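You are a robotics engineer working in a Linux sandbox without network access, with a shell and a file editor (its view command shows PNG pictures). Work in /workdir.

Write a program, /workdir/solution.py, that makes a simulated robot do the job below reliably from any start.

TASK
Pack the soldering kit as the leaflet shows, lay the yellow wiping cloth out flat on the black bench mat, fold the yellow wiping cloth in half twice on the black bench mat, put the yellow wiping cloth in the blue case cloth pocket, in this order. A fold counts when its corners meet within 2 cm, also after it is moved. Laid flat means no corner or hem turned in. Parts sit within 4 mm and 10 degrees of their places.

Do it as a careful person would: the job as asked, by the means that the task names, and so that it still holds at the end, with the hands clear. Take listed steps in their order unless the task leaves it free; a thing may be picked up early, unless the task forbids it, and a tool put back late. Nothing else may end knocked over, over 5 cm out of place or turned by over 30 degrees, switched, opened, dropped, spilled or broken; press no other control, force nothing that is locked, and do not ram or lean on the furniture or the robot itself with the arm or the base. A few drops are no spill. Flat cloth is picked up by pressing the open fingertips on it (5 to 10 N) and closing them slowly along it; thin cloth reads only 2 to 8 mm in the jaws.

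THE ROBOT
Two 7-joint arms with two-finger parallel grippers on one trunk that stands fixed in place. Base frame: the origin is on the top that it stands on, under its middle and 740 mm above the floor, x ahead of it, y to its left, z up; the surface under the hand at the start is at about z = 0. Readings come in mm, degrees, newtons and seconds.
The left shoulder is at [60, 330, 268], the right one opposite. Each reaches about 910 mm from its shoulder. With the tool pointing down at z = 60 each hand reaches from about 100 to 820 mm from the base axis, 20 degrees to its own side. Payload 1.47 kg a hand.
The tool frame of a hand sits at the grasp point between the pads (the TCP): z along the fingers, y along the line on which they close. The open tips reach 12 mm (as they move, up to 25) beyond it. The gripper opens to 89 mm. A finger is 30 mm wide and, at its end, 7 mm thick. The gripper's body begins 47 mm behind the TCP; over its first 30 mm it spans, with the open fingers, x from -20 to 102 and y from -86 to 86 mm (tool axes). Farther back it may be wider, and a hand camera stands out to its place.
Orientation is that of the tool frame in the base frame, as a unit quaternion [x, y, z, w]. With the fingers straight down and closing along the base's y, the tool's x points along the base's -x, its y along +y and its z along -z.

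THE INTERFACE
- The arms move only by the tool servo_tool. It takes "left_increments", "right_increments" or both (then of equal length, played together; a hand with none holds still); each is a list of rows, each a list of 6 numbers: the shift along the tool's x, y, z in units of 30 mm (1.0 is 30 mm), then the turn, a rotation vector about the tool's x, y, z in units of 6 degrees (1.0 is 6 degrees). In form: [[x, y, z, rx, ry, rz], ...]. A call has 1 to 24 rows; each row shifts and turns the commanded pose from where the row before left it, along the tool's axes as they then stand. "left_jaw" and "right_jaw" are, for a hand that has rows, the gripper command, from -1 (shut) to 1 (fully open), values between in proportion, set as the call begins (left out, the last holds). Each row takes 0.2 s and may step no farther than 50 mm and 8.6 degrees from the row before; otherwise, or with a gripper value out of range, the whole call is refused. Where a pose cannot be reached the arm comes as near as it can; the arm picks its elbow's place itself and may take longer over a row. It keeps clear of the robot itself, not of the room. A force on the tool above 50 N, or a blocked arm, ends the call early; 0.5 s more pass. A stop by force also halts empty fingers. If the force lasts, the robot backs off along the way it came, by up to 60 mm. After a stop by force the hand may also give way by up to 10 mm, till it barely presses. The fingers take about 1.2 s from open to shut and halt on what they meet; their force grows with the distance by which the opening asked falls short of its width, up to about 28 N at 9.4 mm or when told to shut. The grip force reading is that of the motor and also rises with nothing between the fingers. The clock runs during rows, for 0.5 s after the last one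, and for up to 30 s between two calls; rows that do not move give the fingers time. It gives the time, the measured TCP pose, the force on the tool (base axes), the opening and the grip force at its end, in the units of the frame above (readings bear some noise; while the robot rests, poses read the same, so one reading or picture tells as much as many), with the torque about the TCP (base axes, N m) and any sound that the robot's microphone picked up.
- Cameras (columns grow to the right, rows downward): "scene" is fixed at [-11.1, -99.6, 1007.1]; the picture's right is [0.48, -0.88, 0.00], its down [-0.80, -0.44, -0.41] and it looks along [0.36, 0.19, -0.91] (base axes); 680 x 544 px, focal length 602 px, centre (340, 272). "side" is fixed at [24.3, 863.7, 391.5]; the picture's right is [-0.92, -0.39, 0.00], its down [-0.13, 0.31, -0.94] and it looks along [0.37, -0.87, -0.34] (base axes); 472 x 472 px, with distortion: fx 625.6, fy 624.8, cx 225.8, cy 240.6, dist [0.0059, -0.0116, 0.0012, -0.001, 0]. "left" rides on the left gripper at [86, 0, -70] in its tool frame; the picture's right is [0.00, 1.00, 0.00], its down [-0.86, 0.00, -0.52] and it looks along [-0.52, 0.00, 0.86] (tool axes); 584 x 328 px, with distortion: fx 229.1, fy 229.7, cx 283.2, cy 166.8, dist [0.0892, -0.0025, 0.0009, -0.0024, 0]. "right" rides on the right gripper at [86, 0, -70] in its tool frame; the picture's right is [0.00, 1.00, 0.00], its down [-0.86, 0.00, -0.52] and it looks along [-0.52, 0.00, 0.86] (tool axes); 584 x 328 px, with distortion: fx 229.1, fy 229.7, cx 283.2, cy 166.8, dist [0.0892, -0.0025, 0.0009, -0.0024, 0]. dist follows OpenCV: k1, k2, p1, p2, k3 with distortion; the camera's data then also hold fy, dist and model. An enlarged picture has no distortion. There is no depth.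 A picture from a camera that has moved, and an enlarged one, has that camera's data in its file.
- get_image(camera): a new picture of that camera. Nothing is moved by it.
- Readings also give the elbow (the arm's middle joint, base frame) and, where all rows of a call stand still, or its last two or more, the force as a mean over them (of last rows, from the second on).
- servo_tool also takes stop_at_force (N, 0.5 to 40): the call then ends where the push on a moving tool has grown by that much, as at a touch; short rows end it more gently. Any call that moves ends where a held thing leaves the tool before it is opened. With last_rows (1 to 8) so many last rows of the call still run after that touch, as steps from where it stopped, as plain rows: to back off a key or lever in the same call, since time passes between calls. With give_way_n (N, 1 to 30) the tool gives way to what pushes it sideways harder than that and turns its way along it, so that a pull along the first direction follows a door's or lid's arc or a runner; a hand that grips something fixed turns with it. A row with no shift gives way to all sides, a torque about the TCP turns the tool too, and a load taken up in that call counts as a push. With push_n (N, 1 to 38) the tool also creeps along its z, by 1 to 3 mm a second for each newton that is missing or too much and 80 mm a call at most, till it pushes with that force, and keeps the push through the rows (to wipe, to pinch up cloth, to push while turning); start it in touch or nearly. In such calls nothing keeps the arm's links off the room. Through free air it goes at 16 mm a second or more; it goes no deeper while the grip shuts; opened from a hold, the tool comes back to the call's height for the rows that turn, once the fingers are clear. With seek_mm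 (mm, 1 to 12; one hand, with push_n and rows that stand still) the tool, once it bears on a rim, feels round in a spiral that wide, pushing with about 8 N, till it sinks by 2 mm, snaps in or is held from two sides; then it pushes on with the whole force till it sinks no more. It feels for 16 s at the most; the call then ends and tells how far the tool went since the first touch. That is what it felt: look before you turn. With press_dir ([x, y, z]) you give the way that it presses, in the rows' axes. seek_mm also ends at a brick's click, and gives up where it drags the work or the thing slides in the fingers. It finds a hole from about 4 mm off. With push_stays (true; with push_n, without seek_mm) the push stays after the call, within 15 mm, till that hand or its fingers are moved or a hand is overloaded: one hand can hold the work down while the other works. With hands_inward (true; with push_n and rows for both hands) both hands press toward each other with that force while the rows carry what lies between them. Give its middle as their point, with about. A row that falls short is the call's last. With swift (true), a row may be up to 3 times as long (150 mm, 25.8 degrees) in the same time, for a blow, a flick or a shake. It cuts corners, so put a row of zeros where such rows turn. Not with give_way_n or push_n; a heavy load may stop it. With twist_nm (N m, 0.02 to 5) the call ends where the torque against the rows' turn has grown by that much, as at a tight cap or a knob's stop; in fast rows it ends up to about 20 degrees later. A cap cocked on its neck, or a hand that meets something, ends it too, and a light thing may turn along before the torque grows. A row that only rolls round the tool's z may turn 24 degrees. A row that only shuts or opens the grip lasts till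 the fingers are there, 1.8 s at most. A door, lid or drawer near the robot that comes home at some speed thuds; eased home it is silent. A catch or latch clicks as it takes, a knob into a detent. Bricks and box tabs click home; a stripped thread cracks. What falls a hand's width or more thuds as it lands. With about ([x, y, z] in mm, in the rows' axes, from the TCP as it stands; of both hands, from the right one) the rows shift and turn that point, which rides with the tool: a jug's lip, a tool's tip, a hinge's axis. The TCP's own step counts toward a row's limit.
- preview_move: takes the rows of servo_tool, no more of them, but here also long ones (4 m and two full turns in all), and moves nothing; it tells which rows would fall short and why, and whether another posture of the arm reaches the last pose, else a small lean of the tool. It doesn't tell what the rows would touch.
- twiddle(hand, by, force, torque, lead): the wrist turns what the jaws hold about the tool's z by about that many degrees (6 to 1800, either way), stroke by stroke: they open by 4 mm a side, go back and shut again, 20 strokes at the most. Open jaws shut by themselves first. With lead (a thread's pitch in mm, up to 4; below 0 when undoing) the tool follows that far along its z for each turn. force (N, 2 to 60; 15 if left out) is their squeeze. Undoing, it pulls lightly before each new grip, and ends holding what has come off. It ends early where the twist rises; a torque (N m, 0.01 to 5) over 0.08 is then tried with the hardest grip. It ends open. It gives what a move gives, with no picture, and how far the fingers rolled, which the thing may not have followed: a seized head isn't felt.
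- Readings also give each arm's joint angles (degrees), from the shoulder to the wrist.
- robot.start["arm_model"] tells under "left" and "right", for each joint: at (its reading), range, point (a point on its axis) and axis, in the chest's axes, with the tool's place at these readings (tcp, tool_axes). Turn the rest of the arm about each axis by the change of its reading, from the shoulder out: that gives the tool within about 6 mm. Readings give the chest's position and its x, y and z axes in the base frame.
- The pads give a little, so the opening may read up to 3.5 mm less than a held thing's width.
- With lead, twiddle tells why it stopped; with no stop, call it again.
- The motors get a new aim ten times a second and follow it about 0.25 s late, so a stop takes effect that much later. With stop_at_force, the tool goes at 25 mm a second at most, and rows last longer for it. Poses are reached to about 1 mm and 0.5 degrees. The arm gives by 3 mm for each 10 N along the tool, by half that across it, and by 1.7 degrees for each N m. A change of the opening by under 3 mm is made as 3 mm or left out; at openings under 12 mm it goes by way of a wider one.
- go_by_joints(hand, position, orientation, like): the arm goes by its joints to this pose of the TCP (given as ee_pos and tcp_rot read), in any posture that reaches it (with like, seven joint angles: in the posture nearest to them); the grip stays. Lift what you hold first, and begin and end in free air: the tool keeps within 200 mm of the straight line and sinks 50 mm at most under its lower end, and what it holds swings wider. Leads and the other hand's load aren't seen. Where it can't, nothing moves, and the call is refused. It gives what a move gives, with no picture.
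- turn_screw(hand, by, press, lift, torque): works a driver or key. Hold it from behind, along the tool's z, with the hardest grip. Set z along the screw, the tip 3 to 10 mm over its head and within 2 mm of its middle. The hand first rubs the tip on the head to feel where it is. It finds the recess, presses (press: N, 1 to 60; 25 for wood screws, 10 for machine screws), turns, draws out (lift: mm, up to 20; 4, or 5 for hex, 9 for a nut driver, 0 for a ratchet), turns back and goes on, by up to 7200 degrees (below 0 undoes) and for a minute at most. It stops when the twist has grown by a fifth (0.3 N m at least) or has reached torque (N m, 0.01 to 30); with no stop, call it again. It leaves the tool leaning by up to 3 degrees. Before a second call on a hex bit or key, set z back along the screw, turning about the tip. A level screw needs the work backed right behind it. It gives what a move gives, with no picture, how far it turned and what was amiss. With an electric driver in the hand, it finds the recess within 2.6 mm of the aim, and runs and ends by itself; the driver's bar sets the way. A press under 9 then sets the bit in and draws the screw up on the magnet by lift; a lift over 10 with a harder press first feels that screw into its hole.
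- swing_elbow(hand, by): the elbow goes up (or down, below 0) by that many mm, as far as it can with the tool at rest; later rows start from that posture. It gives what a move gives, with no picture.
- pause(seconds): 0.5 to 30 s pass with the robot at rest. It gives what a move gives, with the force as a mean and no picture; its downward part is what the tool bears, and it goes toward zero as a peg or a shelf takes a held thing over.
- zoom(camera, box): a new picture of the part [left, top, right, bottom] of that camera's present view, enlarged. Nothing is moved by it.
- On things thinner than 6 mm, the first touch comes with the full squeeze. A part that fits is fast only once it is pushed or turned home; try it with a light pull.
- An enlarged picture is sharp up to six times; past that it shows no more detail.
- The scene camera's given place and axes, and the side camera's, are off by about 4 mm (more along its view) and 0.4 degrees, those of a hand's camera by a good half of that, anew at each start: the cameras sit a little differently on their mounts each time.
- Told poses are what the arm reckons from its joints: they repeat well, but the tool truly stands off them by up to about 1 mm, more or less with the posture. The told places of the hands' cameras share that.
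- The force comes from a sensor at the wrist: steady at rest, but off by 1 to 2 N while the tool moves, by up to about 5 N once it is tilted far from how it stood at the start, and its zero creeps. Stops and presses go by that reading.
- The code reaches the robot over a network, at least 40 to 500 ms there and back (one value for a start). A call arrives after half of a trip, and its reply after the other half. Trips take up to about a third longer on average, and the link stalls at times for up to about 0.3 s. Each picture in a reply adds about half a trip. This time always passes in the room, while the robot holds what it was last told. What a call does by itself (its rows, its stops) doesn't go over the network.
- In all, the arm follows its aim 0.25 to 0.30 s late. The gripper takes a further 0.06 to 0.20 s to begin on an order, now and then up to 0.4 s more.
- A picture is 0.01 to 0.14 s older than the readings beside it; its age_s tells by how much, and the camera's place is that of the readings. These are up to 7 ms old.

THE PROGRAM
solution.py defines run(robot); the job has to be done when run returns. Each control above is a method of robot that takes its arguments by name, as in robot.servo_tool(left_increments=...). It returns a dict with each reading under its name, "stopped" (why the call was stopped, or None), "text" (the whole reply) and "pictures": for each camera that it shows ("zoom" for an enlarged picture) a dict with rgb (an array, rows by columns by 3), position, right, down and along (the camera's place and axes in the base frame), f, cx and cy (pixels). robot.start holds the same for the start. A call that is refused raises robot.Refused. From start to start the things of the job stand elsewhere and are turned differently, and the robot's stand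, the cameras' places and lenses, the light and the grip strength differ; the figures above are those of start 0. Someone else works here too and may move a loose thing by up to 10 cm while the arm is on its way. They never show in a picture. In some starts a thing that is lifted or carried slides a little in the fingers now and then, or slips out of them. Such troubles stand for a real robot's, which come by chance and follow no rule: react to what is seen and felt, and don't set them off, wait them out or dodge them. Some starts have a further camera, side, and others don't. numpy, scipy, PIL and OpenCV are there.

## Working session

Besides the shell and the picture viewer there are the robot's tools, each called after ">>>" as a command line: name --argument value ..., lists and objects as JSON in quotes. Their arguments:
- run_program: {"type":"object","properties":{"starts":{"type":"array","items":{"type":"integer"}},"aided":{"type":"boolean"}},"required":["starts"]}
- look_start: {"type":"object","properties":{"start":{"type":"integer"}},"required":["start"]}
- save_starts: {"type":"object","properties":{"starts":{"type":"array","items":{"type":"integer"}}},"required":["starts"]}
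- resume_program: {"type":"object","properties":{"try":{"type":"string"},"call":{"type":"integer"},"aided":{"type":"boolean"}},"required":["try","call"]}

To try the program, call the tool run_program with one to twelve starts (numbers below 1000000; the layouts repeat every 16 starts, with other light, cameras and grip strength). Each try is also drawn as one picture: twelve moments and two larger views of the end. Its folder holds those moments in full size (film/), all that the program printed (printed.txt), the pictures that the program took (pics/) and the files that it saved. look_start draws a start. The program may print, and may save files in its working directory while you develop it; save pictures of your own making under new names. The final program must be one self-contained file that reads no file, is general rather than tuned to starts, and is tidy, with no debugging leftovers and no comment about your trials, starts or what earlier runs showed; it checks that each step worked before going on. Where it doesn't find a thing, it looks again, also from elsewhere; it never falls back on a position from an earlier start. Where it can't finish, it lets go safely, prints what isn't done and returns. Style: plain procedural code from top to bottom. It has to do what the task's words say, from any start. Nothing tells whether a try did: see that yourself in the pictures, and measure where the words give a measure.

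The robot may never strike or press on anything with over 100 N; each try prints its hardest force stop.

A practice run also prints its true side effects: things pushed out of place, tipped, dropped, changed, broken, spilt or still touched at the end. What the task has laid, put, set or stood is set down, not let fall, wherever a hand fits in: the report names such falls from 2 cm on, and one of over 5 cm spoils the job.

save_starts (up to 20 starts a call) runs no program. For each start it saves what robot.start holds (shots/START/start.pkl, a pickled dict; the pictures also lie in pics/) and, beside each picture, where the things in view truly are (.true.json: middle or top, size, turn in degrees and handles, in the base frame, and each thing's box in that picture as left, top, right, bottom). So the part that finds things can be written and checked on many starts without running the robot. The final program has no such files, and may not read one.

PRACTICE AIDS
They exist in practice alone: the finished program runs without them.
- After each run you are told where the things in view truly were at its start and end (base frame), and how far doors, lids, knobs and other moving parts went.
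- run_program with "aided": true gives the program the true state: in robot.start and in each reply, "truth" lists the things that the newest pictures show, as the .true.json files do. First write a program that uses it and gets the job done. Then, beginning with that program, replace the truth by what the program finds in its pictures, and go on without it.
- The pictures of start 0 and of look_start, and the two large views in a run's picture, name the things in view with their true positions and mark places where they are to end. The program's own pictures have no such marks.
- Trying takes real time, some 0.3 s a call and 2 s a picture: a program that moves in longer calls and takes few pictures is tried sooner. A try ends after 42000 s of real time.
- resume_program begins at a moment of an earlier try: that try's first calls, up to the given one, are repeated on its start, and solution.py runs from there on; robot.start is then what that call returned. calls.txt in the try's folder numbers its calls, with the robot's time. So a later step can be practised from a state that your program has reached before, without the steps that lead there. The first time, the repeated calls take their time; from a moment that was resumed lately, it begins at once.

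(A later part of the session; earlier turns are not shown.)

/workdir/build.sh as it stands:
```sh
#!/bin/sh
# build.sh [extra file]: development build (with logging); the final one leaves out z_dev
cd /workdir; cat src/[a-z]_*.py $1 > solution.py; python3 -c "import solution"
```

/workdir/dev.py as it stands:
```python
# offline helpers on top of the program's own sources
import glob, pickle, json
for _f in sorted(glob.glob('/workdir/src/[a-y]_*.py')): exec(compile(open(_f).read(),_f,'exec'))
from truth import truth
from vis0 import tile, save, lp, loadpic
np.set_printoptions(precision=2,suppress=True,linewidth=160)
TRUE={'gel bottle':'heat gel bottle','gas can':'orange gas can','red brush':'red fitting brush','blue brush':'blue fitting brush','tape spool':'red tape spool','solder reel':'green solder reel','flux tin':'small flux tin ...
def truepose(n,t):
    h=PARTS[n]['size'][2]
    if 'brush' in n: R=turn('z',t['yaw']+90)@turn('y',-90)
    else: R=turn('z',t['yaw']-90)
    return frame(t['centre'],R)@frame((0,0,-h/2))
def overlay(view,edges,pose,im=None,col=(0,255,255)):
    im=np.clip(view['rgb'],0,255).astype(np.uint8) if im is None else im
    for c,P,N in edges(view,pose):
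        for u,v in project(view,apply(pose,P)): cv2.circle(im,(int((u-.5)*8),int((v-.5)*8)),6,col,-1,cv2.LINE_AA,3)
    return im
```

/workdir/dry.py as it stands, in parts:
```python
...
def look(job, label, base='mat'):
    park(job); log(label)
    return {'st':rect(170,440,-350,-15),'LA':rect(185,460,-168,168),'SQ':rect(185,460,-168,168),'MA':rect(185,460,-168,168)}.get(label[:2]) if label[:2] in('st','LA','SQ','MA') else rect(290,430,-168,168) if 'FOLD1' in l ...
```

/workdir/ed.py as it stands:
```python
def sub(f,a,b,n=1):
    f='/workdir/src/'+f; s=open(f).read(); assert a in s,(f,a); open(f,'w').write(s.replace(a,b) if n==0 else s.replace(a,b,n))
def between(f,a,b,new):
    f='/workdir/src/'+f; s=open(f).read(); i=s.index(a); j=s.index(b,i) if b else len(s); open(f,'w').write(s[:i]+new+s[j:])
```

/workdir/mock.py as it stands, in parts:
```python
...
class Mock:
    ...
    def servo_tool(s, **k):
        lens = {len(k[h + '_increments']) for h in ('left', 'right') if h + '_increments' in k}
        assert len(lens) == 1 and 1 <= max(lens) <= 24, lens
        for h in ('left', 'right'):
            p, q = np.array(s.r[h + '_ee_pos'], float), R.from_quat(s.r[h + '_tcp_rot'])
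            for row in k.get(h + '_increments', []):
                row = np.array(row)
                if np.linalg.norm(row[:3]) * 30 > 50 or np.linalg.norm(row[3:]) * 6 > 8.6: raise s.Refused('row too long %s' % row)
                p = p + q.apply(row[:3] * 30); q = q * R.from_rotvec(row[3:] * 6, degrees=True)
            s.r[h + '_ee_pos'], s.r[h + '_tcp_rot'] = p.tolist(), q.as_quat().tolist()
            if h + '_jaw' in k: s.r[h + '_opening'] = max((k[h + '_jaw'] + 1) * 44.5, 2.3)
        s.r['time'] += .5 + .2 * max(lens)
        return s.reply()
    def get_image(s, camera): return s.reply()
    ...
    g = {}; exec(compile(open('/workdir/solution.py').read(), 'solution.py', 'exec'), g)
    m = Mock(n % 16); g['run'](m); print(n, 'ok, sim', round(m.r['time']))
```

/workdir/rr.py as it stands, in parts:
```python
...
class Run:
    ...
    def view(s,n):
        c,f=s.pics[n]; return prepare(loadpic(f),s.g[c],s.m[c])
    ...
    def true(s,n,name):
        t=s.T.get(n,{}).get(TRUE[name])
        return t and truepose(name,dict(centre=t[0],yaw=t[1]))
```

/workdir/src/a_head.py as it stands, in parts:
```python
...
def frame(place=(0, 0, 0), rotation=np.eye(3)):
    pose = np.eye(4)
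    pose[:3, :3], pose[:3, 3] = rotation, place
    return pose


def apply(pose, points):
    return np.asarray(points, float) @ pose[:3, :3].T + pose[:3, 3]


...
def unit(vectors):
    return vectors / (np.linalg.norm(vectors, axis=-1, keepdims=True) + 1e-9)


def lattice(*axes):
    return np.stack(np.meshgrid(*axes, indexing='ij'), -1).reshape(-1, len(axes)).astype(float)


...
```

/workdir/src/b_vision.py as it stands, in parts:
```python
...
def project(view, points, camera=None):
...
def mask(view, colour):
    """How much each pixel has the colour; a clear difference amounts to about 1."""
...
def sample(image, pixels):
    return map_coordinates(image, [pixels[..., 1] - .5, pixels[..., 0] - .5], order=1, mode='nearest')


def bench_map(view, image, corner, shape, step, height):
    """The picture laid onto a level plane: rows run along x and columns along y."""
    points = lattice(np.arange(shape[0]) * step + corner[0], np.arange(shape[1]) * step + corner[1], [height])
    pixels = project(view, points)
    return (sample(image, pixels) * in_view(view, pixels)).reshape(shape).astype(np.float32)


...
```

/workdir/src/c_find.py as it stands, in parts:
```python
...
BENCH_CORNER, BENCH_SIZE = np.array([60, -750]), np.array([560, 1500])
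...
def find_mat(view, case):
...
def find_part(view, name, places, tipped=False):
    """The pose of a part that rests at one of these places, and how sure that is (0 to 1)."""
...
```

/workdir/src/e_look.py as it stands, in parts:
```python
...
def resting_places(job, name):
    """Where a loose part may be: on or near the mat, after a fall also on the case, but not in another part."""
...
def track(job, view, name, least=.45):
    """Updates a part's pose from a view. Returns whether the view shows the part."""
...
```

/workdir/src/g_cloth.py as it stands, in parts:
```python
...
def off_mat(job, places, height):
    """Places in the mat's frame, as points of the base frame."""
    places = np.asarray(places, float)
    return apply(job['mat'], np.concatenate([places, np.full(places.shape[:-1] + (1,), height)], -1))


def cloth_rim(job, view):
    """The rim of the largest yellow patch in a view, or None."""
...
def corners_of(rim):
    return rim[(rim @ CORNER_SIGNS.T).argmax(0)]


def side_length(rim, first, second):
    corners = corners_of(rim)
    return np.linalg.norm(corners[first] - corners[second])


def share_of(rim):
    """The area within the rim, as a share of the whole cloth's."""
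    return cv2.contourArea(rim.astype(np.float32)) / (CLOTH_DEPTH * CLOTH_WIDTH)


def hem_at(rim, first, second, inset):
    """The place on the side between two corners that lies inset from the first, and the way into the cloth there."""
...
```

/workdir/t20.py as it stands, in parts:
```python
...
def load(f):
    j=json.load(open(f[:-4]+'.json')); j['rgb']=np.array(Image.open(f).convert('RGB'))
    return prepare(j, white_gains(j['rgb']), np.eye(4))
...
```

```bash
cd /workdir && cat > t33.py <<'E'
from rr import *
# rims for the mock, and the first drag's place on other layouts
r=Run('034_start44'); job=dict(mat=frame((322.4,0,0)))
rims=[cloth_rim(job,r.view(max(k for k in r.pics if k<=n))) for n,l in r.log if l.split()[0] in('start','dragged','LAID','SQUARED','FOLD1','FOLD2','STOWED')]
print([round(share_of(x),2) for x in rims]); pickle.dump(rims,open('v/rims.pkl','wb'))
for d in sorted(glob.glob('runs/011_start*')):
    r=Run(d); j=pickle.load(open(d+'/job.pkl','rb')); r.m=j['mounts']; v=r.view(max(r.pics))
    rim=cloth_rim(j,v); c=corners_of(rim); p,i=hem_at(rim,3,0,21)
    along=unit(c[0]-c[3]); across=unit(np.array([0,1])-along*along[1]); off=rim-c[3]-21*along
    old=c[3]+21*along+(off@across)[np.abs(off@along)<13].max()*across-[0,5]
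    print(d[9:],c.astype(int).tolist(),round(side_length(rim,2,3)),p+4*i-old,i, 'mat',find_mat(v,j['case'])[0][:2,3]-j['case'][:2,3])
E
python3 t33.py
python3 - <<'E'
s=open('/workdir/mock.py').read()
s=s.replace("if h + '_jaw' in k: s.r[h + '_opening'] = max((k[h + '_jaw'] + 1) * 44.5, 2.3)","""if h + '_jaw' in k:
                w = (k[h + '_jaw'] + 1) * 44.5
                s.r[h + '_opening'] = w + 11 if 21.9 < s.r[h + '_opening'] - w < 25.1 and w > 5 else max(w, 2.3)""")
s=s.replace("    m = Mock(n % 16)","""    rims = pickle.load(open('/workdir/v/rims.pkl', 'rb')); look = g['look_at_cloth']
    def fake(job): look(job); return rims.pop(0)
    g['look_at_cloth'] = fake
    for f, r in (('is_packed', True), ('lies_behind', False)): g[f] = lambda *a, f=g[f], r=r: (f(*a), r)[1]
    g['track_case'] = lambda job, *a, f=g['track_case']: (f(job, *a), job['case'])[1]
    take = g['take']; g['take'] = lambda job, c, a=None: (take(job, c, a), take(job, 'scene'))[1]
    g['calibrate'] = lambda *a: None
    m = Mock(n % 16)""")
open('/workdir/mock.py','w').write(s)
E
cat > /tmp/e.py <<'E'
VARIANTS = [{}, dict(roll=3, hang=14), dict(shift=40, roll=3)]
E
./build.sh /tmp/e.py && python3 mock.py 14; grep -v -e "before grip" -e gripped -e "in hand" -e " case" -e lowered -e seated /tmp/mock/x_start14/log.txt | cut -c1-200
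```

```text
[0.64, 0.78, 0.98, 1.0, 0.51, 0.27, 0.24, 0.27]
start0 [[-145, -145], [-155, -323], [112, -352], [126, -120]] 232 [ 1.   -0.27] [ 0.16 -0.99] mat [ -22.21 -330.53]
start10 [[-149, -146], [-155, -322], [114, -352], [126, -120]] 232 [0.71 0.1 ] [ 0.11 -0.99] mat [ -22.53 -330.15]
start11 [[-147, -146], [-154, -324], [117, -349], [123, -117]] 232 [0.41 0.28] [ 0.13 -0.99] mat [ -20.59 -330.06]
start12 [[-146, -146], [-154, -324], [115, -351], [125, -119]] 232 [0.61 0.33] [ 0.14 -0.99] mat [ -23.05 -330.06]
start13 [[-116, -136], [-124, -318], [145, -346], [155, -116]] 230 [ 0.55 -0.44] [ 0.14 -0.99] mat [ -22.09 -330.28]
start14 [[-116, -132], [-129, -318], [140, -347], [153, -119]] 228 [0.32 0.22] [ 0.07 -1.  ] mat [ -20.87 -330.53]
start2 [[-144, -190], [-142, -304], [115, -397], [124, -163]] 234 [0.51 0.18] [ 0.11 -0.99] mat [ -22.58 -330.54]
start3 [[-196, -144], [-201, -326], [66, -347], [69, -113]] 234 [0.43 0.  ] [ 0.13 -0.99] mat [ -21.68 -330.23]
start5 [[-158, -151], [-168, -331], [77, -445], [115, -133]] 314 [0.74 0.11] [ 0.11 -0.99] mat [ -23.55 -330.11]
start8 [[-193, -156], [-196, -338], [71, -358], [76, -126]] 232 [1.17 0.02] [ 0.16 -0.99] mat [ -24.08 -330.25]
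Not done: the cloth is not in the pocket
14 ok, sim 442
[   0   0.0 #0] V {'shift': 30, 'roll': 0, 'hang': 0, 'land': 66, 'landx': 8, 'W2': 50}
[   0   3.1 #1]   rewinding right [47.5, -19.4, -11.0, 120.8, -3.7, 78.3, -142.1]
[   0   3.1 #4]   rewinding right [47.5, -19.4, -11.0, 120.8, -3.7, 78.3, -142.1]
[   1  23.1 #19]   rewinding right [47.5, -19.4, -11.0, 120.8, -3.7, 78.3, -142.1]
[   1  38.4 #25]   rewinding right [47.5, -19.4, -11.0, 120.8, -3.7, 78.3, -142.1]
[   6  38.4 #30] missing []
[   7  38.4 #30]   rewinding right [47.5, -19.4, -11.0, 120.8, -3.7, 78.3, -142.1]
[   7  38.4 #33] gel bottle left 1.0 [372.9 141.5  66.5  75.    0.    0. ] [317.1 342.2  68.5  75.    0.    0. ] [126, 126, 114]
[   9  61.0 #61]   rewinding right [47.5, -19.4, -11.0, 120.8, -3.7, 78.3, -142.1]
[  10  61.0 #64]   rewinding right [47.5, -19.4, -11.0, 120.8, -3.7, 78.3, -142.1]
[  10  61.0 #67] gas can left 1.0 [407.6  70.7  80.9  75.    0.    0. ] [317.1 403.2  82.9  75.    0.    0. ] [177, 177, 129]
[  11  85.5 #96]   rewinding right [47.5, -19.4, -11.0, 120.8, -3.7, 78.3, -142.1]
[  12  85.5 #101] red brush right 3.4 [301.5  52.8  32.8   9.  -23.    0. ] [317.1 271.3  67.6 -90.   67.    0. ] [138, 138, 114]
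[  14 119.9 #131]   rewinding right [47.5, -19.4, -11.0, 120.8, -3.7, 78.3, -142.1]
[  14 119.9 #136] blue brush right 2.7 [365.7  -4.8  32.8  -0.  -23.   -0. ] [317.1 227.4  67.6 -90.   67.    0. ] [174, 174, 114]
[  16 144.8 #165] tape spool right 5.0 [264.6 -79.5  37.8 -15.    0.    0. ] [255.1 256.3  39.8 -15.    0.    0. ] [92, 92, 68]
[  18 171.1 #194]   rewinding right [47.5, -19.4, -11.0, 120.8, -3.7, 78.3, -142.1]
[  18 171.1 #197]   rewinding right [47.5, -19.4, -11.0, 120.8, -3.7, 78.3, -142.1]
[  18 171.1 #200] solder reel left 1.6 [299.4 132.9  43.1  15.    0.    0. ] [255.1 325.2  45.1  15.    0.    0. ] [97, 97, 97, 73]
[  19 195.5 #230]   rewinding right [47.5, -19.4, -11.0, 120.8, -3.7, 78.3, -142.1]
[  20 195.5 #233]   rewinding right [47.5, -19.4, -11.0, 120.8, -3.7, 78.3, -142.1]
[  20 195.5 #236] flux tin left 2.2 [162.3  73.   39.3  15.    0.    0. ] [256.4 396.3  41.3  14.1   0.    0. ] [177, 177, 177, 69]
[  21 223.2 #267]   rewinding right [47.5, -19.4, -11.0, 120.8, -3.7, 78.3, -142.1]
[  21 223.2 #272] olive box right 4.3 [217.1 147.3  40.6  -6.    0.    0. ] [197.6 272.4  42.6 -90.9   0.    0. ] [83, 83, 71]
[  21 251.3 #301]   rewinding right [47.5, -19.4, -11.0, 120.8, -3.7, 78.3, -142.1]
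[  22 251.3 #304]   rewinding right [47.5, -19.4, -11.0, 120.8, -3.7, 78.3, -142.1]
[  22 251.3 #307] abrasive block left 7.6 [202.8 -99.   39.6  82.3   0.    0. ] [199.2 375.2  41.6  89.1   0.    0. ] [94, 94, 70]
[  22 277.8 #336]   rewinding right [47.5, -19.4, -11.0, 120.8, -3.7, 78.3, -142.1]
[  22 277.8 #339]   rewinding right [47.5, -19.4, -11.0, 120.8, -3.7, 78.3, -142.1]
[  22 277.8 #340] PACKED
[  23 277.8 #342]   rewinding right [47.5, -19.4, -11.0, 120.8, -3.7, 78.3, -142.1]
[  23 277.8 #347] cloth [[-106, -132], [-129, -318], [138, -346], [101, -138]] 0.478 T [[-110, -134, 16], [-133, -318, 1], [139, -348, 1], [150, -119, 3]] 0.64
[  23 288.0 #353]   drag right (-8, np.float64(117.7845827684992)) None
[  23 295.6 #357]   rewinding right [47.5, -19.4, -11.0, 120.8, -3.7, 78.3, -142.1]
[  23 295.6 #362] cloth [[-106, -132], [-129, -318], [138, -346], [101, -138]] 0.478 T [[-110, -134, 16], [-133, -318, 1], [139, -348, 1], [150, -119, 3]] 0.64
[  23 307.1 #371]   pinched 2 [(2.3, 0.1), (2.3, 0.0)]
[  23 326.4 #380]   rewinding right [47.5, -19.4, -11.0, 120.8, -3.7, 78.3, -142.1]
[  23 326.4 #385] cloth [[-106, -132], [-129, -318], [138, -346], [101, -138]] 0.478 T [[-110, -134, 16], [-133, -318, 1], [139, -348, 1], [150, -119, 3]] 0.64
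[  23 339.5 #392]   drag left (-3, np.float64(-22.844757919415486)) None
[  23 350.4 #397]   rewinding right [47.5, -19.4, -11.0, 120.8, -3.7, 78.3, -142.1]
[  23 350.4 #402] cloth [[-106, -132], [-129, -318], [138, -346], [101, -138]] 0.478 T [[-110, -134, 16], [-133, -318, 1], [139, -348, 1], [150, -119, 3]] 0.64
[  23 361.3 #411]   pinched 2 [(2.3, 0.1), (2.3, 0.0)]
[  23 378.8 #420]   rewinding right [47.5, -19.4, -11.0, 120.8, -3.7, 78.3, -142.1]
[  23 378.8 #425] cloth [[-106, -132], [-129, -318], [138, -346], [101, -138]] 0.478 T [[-110, -134, 16], [-133, -318, 1], [139, -348, 1], [150, -119, 3]] 0.64
[  23 378.8 #425] FOLDED [338.  134.  344.  132.1]
[  24 389.5 #434]   pinched 1 [(2.3, 0.0)]
[  24 389.5 #436]   behind 0.69 T [[-110, -134, 16], [-133, -318, 1], [139, -348, 1], [150, -119, 3]] 0.64
[  24 393.8 #438]   hanging T [[-110, -134, 16], [-133, -318, 1], [139, -348, 1], [150, -119, 3]] 0.64
[  24 400.8 #441]   back T [[-110, -134, 16], [-133, -318, 1], [139, -348, 1], [150, -119, 3]] 0.64
[  24 403.3 #443]   held T [[-110, -134, 16], [-133, -318, 1], [139, -348, 1], [150, -119, 3]] 0.64
[  24 410.5 #447]   rewinding right [47.5, -19.4, -11.0, 120.8, -3.7, 78.3, -142.1]
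[  24 410.5 #452] cloth [[-106, -132], [-129, -318], [138, -346], [101, -138]] 0.478 T [[-110, -134, 16], [-133, -318, 1], [139, -348, 1], [150, -119, 3]] 0.64
[  24 410.5 #452] FOLDED [172.7 124.3 183.6 144. ]
[  24 424.3 #462]   pinched 1 [(2.3, 0.1)]
[  24 441.9 #470]   rewinding right [47.5, -19.4, -11.0, 120.8, -3.7, 78.3, -142.1]
[  24 441.9 #475] cloth [[-106, -132], [-129, -318], [138, -346], [101, -138]] 0.478 T [[-110, -134, 16], [-133, -318, 1], [139, -348, 1], [150, -119, 3]] 0.64
[  24 441.9 #475] NOT DONE the cloth is not in the pocket
[  24 441.9 #475]   rewinding right [47.5, -19.4, -11.0, 120.8, -3.7, 78.3, -142.1]
```

```bash
cd /workdir && cat > t34.py <<'E'
from rr import *
ims=[]
for d in ('011_start5','011_start11','011_start2','011_start8'):
    r=Run(d); j=pickle.load(open(r.d+'/job.pkl','rb')); r.m=j['mounts']; v=r.view(max(r.pics))
    rim=cloth_rim(j,v); px=project(v,off_mat(j,rim,5)); im=np.clip(v['rgb'],0,255).astype(np.uint8).copy()
    im=np.pad(im,((0,60),(0,60),(0,0))); c=px.mean(0).astype(int); im=cv2.resize(im[c[1]-130:c[1]+130,c[0]-130:c[0]+130],(520,520))
    for u,w in (px-c+130)*2: cv2.circle(im,(int(u),int(w)),1,(255,0,255),-1)
    ims.append(im)
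cv2.imwrite('v/a.png',np.vstack([np.hstack(ims[:2]),np.hstack(ims[2:])])[...,::-1])
E
python3 t34.py
```

```text
(no output)
```

View /workdir/v/a.png

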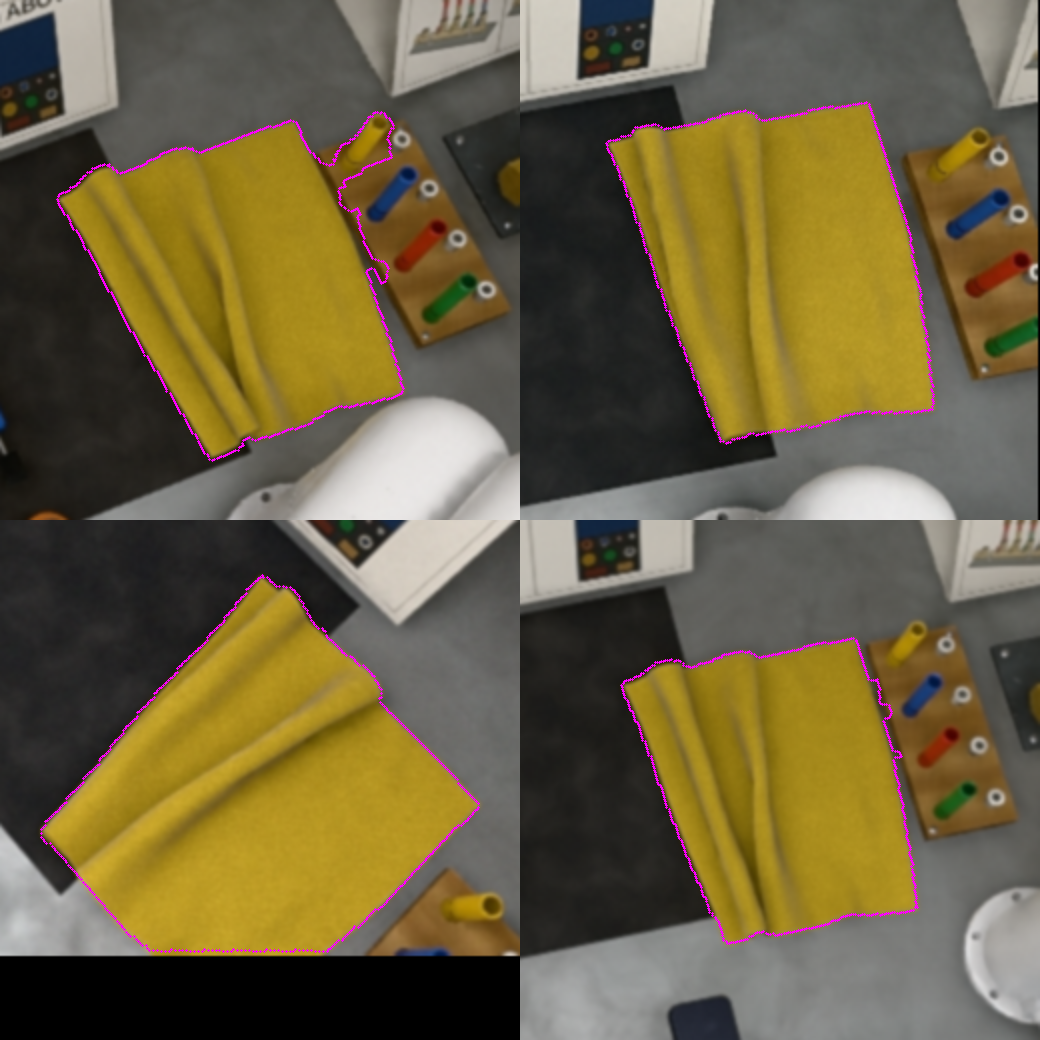

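```bash
cd /workdir && cat > t35.py <<'E'
from rr import *
for d in sorted(glob.glob('runs/011_start*')):
    r=Run(d); j=pickle.load(open(d+'/job.pkl','rb')); r.m=j['mounts']; v=r.view(max(r.pics))
    hsv=cv2.cvtColor(v['rgb'],cv2.COLOR_RGB2HSV)
    c=project(v,off_mat(j,lattice(np.arange(-100,60,3),np.arange(-300,-170,3)),5)); b=project(v,off_mat(j,lattice(np.arange(-120,50,3),np.arange(-368,-360,2)),10))
    print(d[9:],np.percentile(sample(hsv[...,0],c),[1,50,99]),np.percentile(sample(hsv[...,0],b),[10,50,90,99]),np.percentile(sample(hsv[...,1],c),[1,50]),np.percentile(sample(hsv[...,1],b),[50,99]))
E
python3 t35.py
```

```text
start0 [45.04 47.29 48.21] [32.58 34.87 36.28 37.65] [0.7  0.82] [0.6  0.74]
start10 [43.44 46.83 47.59] [34.85 35.99 37.13 37.98] [0.6 0.8] [0.75 0.88]
start11 [45.11 47.71 48.33] [35.73 37.31 38.48 38.88] [0.61 0.8 ] [0.78 0.9 ]
start12 [45.63 47.73 48.52] [35.25 37.19 39.34 40.89] [0.67 0.82] [0.69 0.82]
start13 [44.04 47.16 47.74] [35.24 36.39 37.22 37.75] [0.66 0.82] [0.8  0.92]
start14 [42.87 46.66 47.66] [31.85 34.02 35.42 37.93] [0.61 0.84] [0.55 0.72]
start2 [ 35.9   46.94 269.33] [46.89 47.04 47.34 47.54] [0.02 0.81] [0.81 0.82]
start3 [44.77 47.51 48.43] [35.34 36.64 37.92 38.64] [0.7  0.83] [0.73 0.85]
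start5 [45.14 47.53 48.31] [36.45 37.53 38.57 40.36] [0.72 0.84] [0.86 0.94]
start8 [45.72 47.8  48.43] [35.79 36.82 37.45 38.18] [0.72 0.84] [0.68 0.79]
```

```bash
cd /workdir && cat > /tmp/p.py <<'E'
import sys; sys.path.insert(0,'/workdir')
from ed import *
between('g_cloth.py','def cloth_rim','    for operation','''def cloth_mask(view):
    """The pixels that have the hue of most of the yellow in a view; this leaves out yellowish wood."""
    yellow = mask(view, 'yellow') > .5
    hue = cv2.cvtColor(view['rgb'], cv2.COLOR_RGB2HSV)[..., 0]
    return (yellow & (np.abs(hue - np.median(hue[yellow] if yellow.any() else 0)) < 5.5)).astype(np.float32)


def cloth_rim(job, view):
    """The rim of the largest yellow patch in a view, or None."""
    plan = bench_map(view, cloth_mask(view), BENCH_CORNER, tuple(BENCH_SIZE // 2), 2, 5) > .5
''')
E
python3 /tmp/p.py; python3 t33.py | cut -c1-100; cat > /tmp/t.py <<'E'
from rr import *
r=Run('011_start5'); j=pickle.load(open(r.d+'/job.pkl','rb')); r.m=j['mounts']
# leaning can and tipped reel
for n,name in ((60,'gas can'),(73,'gas can')):
    j['dropped']=set(); j['parts']={name:r.true(n,name)}; print(track(j,r.view(n),name), (j['parts'][name]-r.true(n,name))[:3,2:].T)
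n=[k for k in r.pics if k>245][0]; name='solder reel'
j['dropped']={name}; j['parts']={}; v=r.view(n); P=resting_places(j,name); print(find_part(v,name,P)[1],find_part(v,name,P,True)[1],track(j,v,name),apply(j['parts'][name],(0,0,21)),j['parts'][name][:3,2],r.T[n][TRUE[name]])
E
cp /tmp/t.py t36.py; python3 t36.py
```

```text
[0.64, 0.78, 0.99, 1.0, 0.51, 0.27, 0.23, 0.27]
start0 [[-147, -145], [-153, -325], [112, -352], [126, -120]] 232 [ 0.86 -0.01] [ 0.13 -0.99] mat [ 
start10 [[-149, -146], [-155, -322], [114, -352], [126, -120]] 232 [0.7  0.14] [ 0.11 -0.99] mat [ -
start11 [[-149, -148], [-154, -324], [117, -349], [125, -119]] 230 [ 0.87 -0.02] [ 0.15 -0.99] mat [
start12 [[-146, -146], [-154, -324], [117, -349], [125, -119]] 230 [0.61 0.33] [ 0.14 -0.99] mat [ -
start13 [[-116, -138], [-124, -318], [145, -346], [155, -116]] 230 [ 0.58 -0.23] [ 0.14 -0.99] mat [
start14 [[-114, -128], [-125, -320], [140, -347], [149, -117]] 230 [0.33 0.12] [ 0.1  -0.99] mat [ -
start2 [[-144, -190], [-142, -304], [115, -397], [124, -163]] 234 [0.47 0.22] [ 0.1  -0.99] mat [ -2
start3 [[-196, -144], [-201, -326], [66, -345], [69, -113]] 232 [0.34 0.19] [ 0.12 -0.99] mat [ -21.
start5 [[-158, -151], [-168, -331], [103, -363], [113, -129]] 234 [ 0.59 -0.  ] [ 0.13 -0.99] mat [ 
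start8 [[-193, -156], [-196, -338], [71, -358], [74, -122]] 236 [ 0.8  -0.09] [ 0.16 -0.99] mat [ -2
True [[-0.07  0.01 -0.  ]
 [ 2.4  -0.14  2.69]]
True [[-0.09 -0.01 -0.  ]
 [ 3.98 -1.42  2.09]]
0.008631249936688849 0.7417218543046358 True [423.35  20.72  25.5 ] [0.65 0.76 0.  ] ([424.0, 21.0, 25.0], 140.0, 90, None)
```

```bash
cd /workdir && ./build.sh /tmp/e.py && python3 mock.py 14 >/dev/null; grep -c Traceback /tmp/mock/x_start14/log.txt
```

```text
0
```

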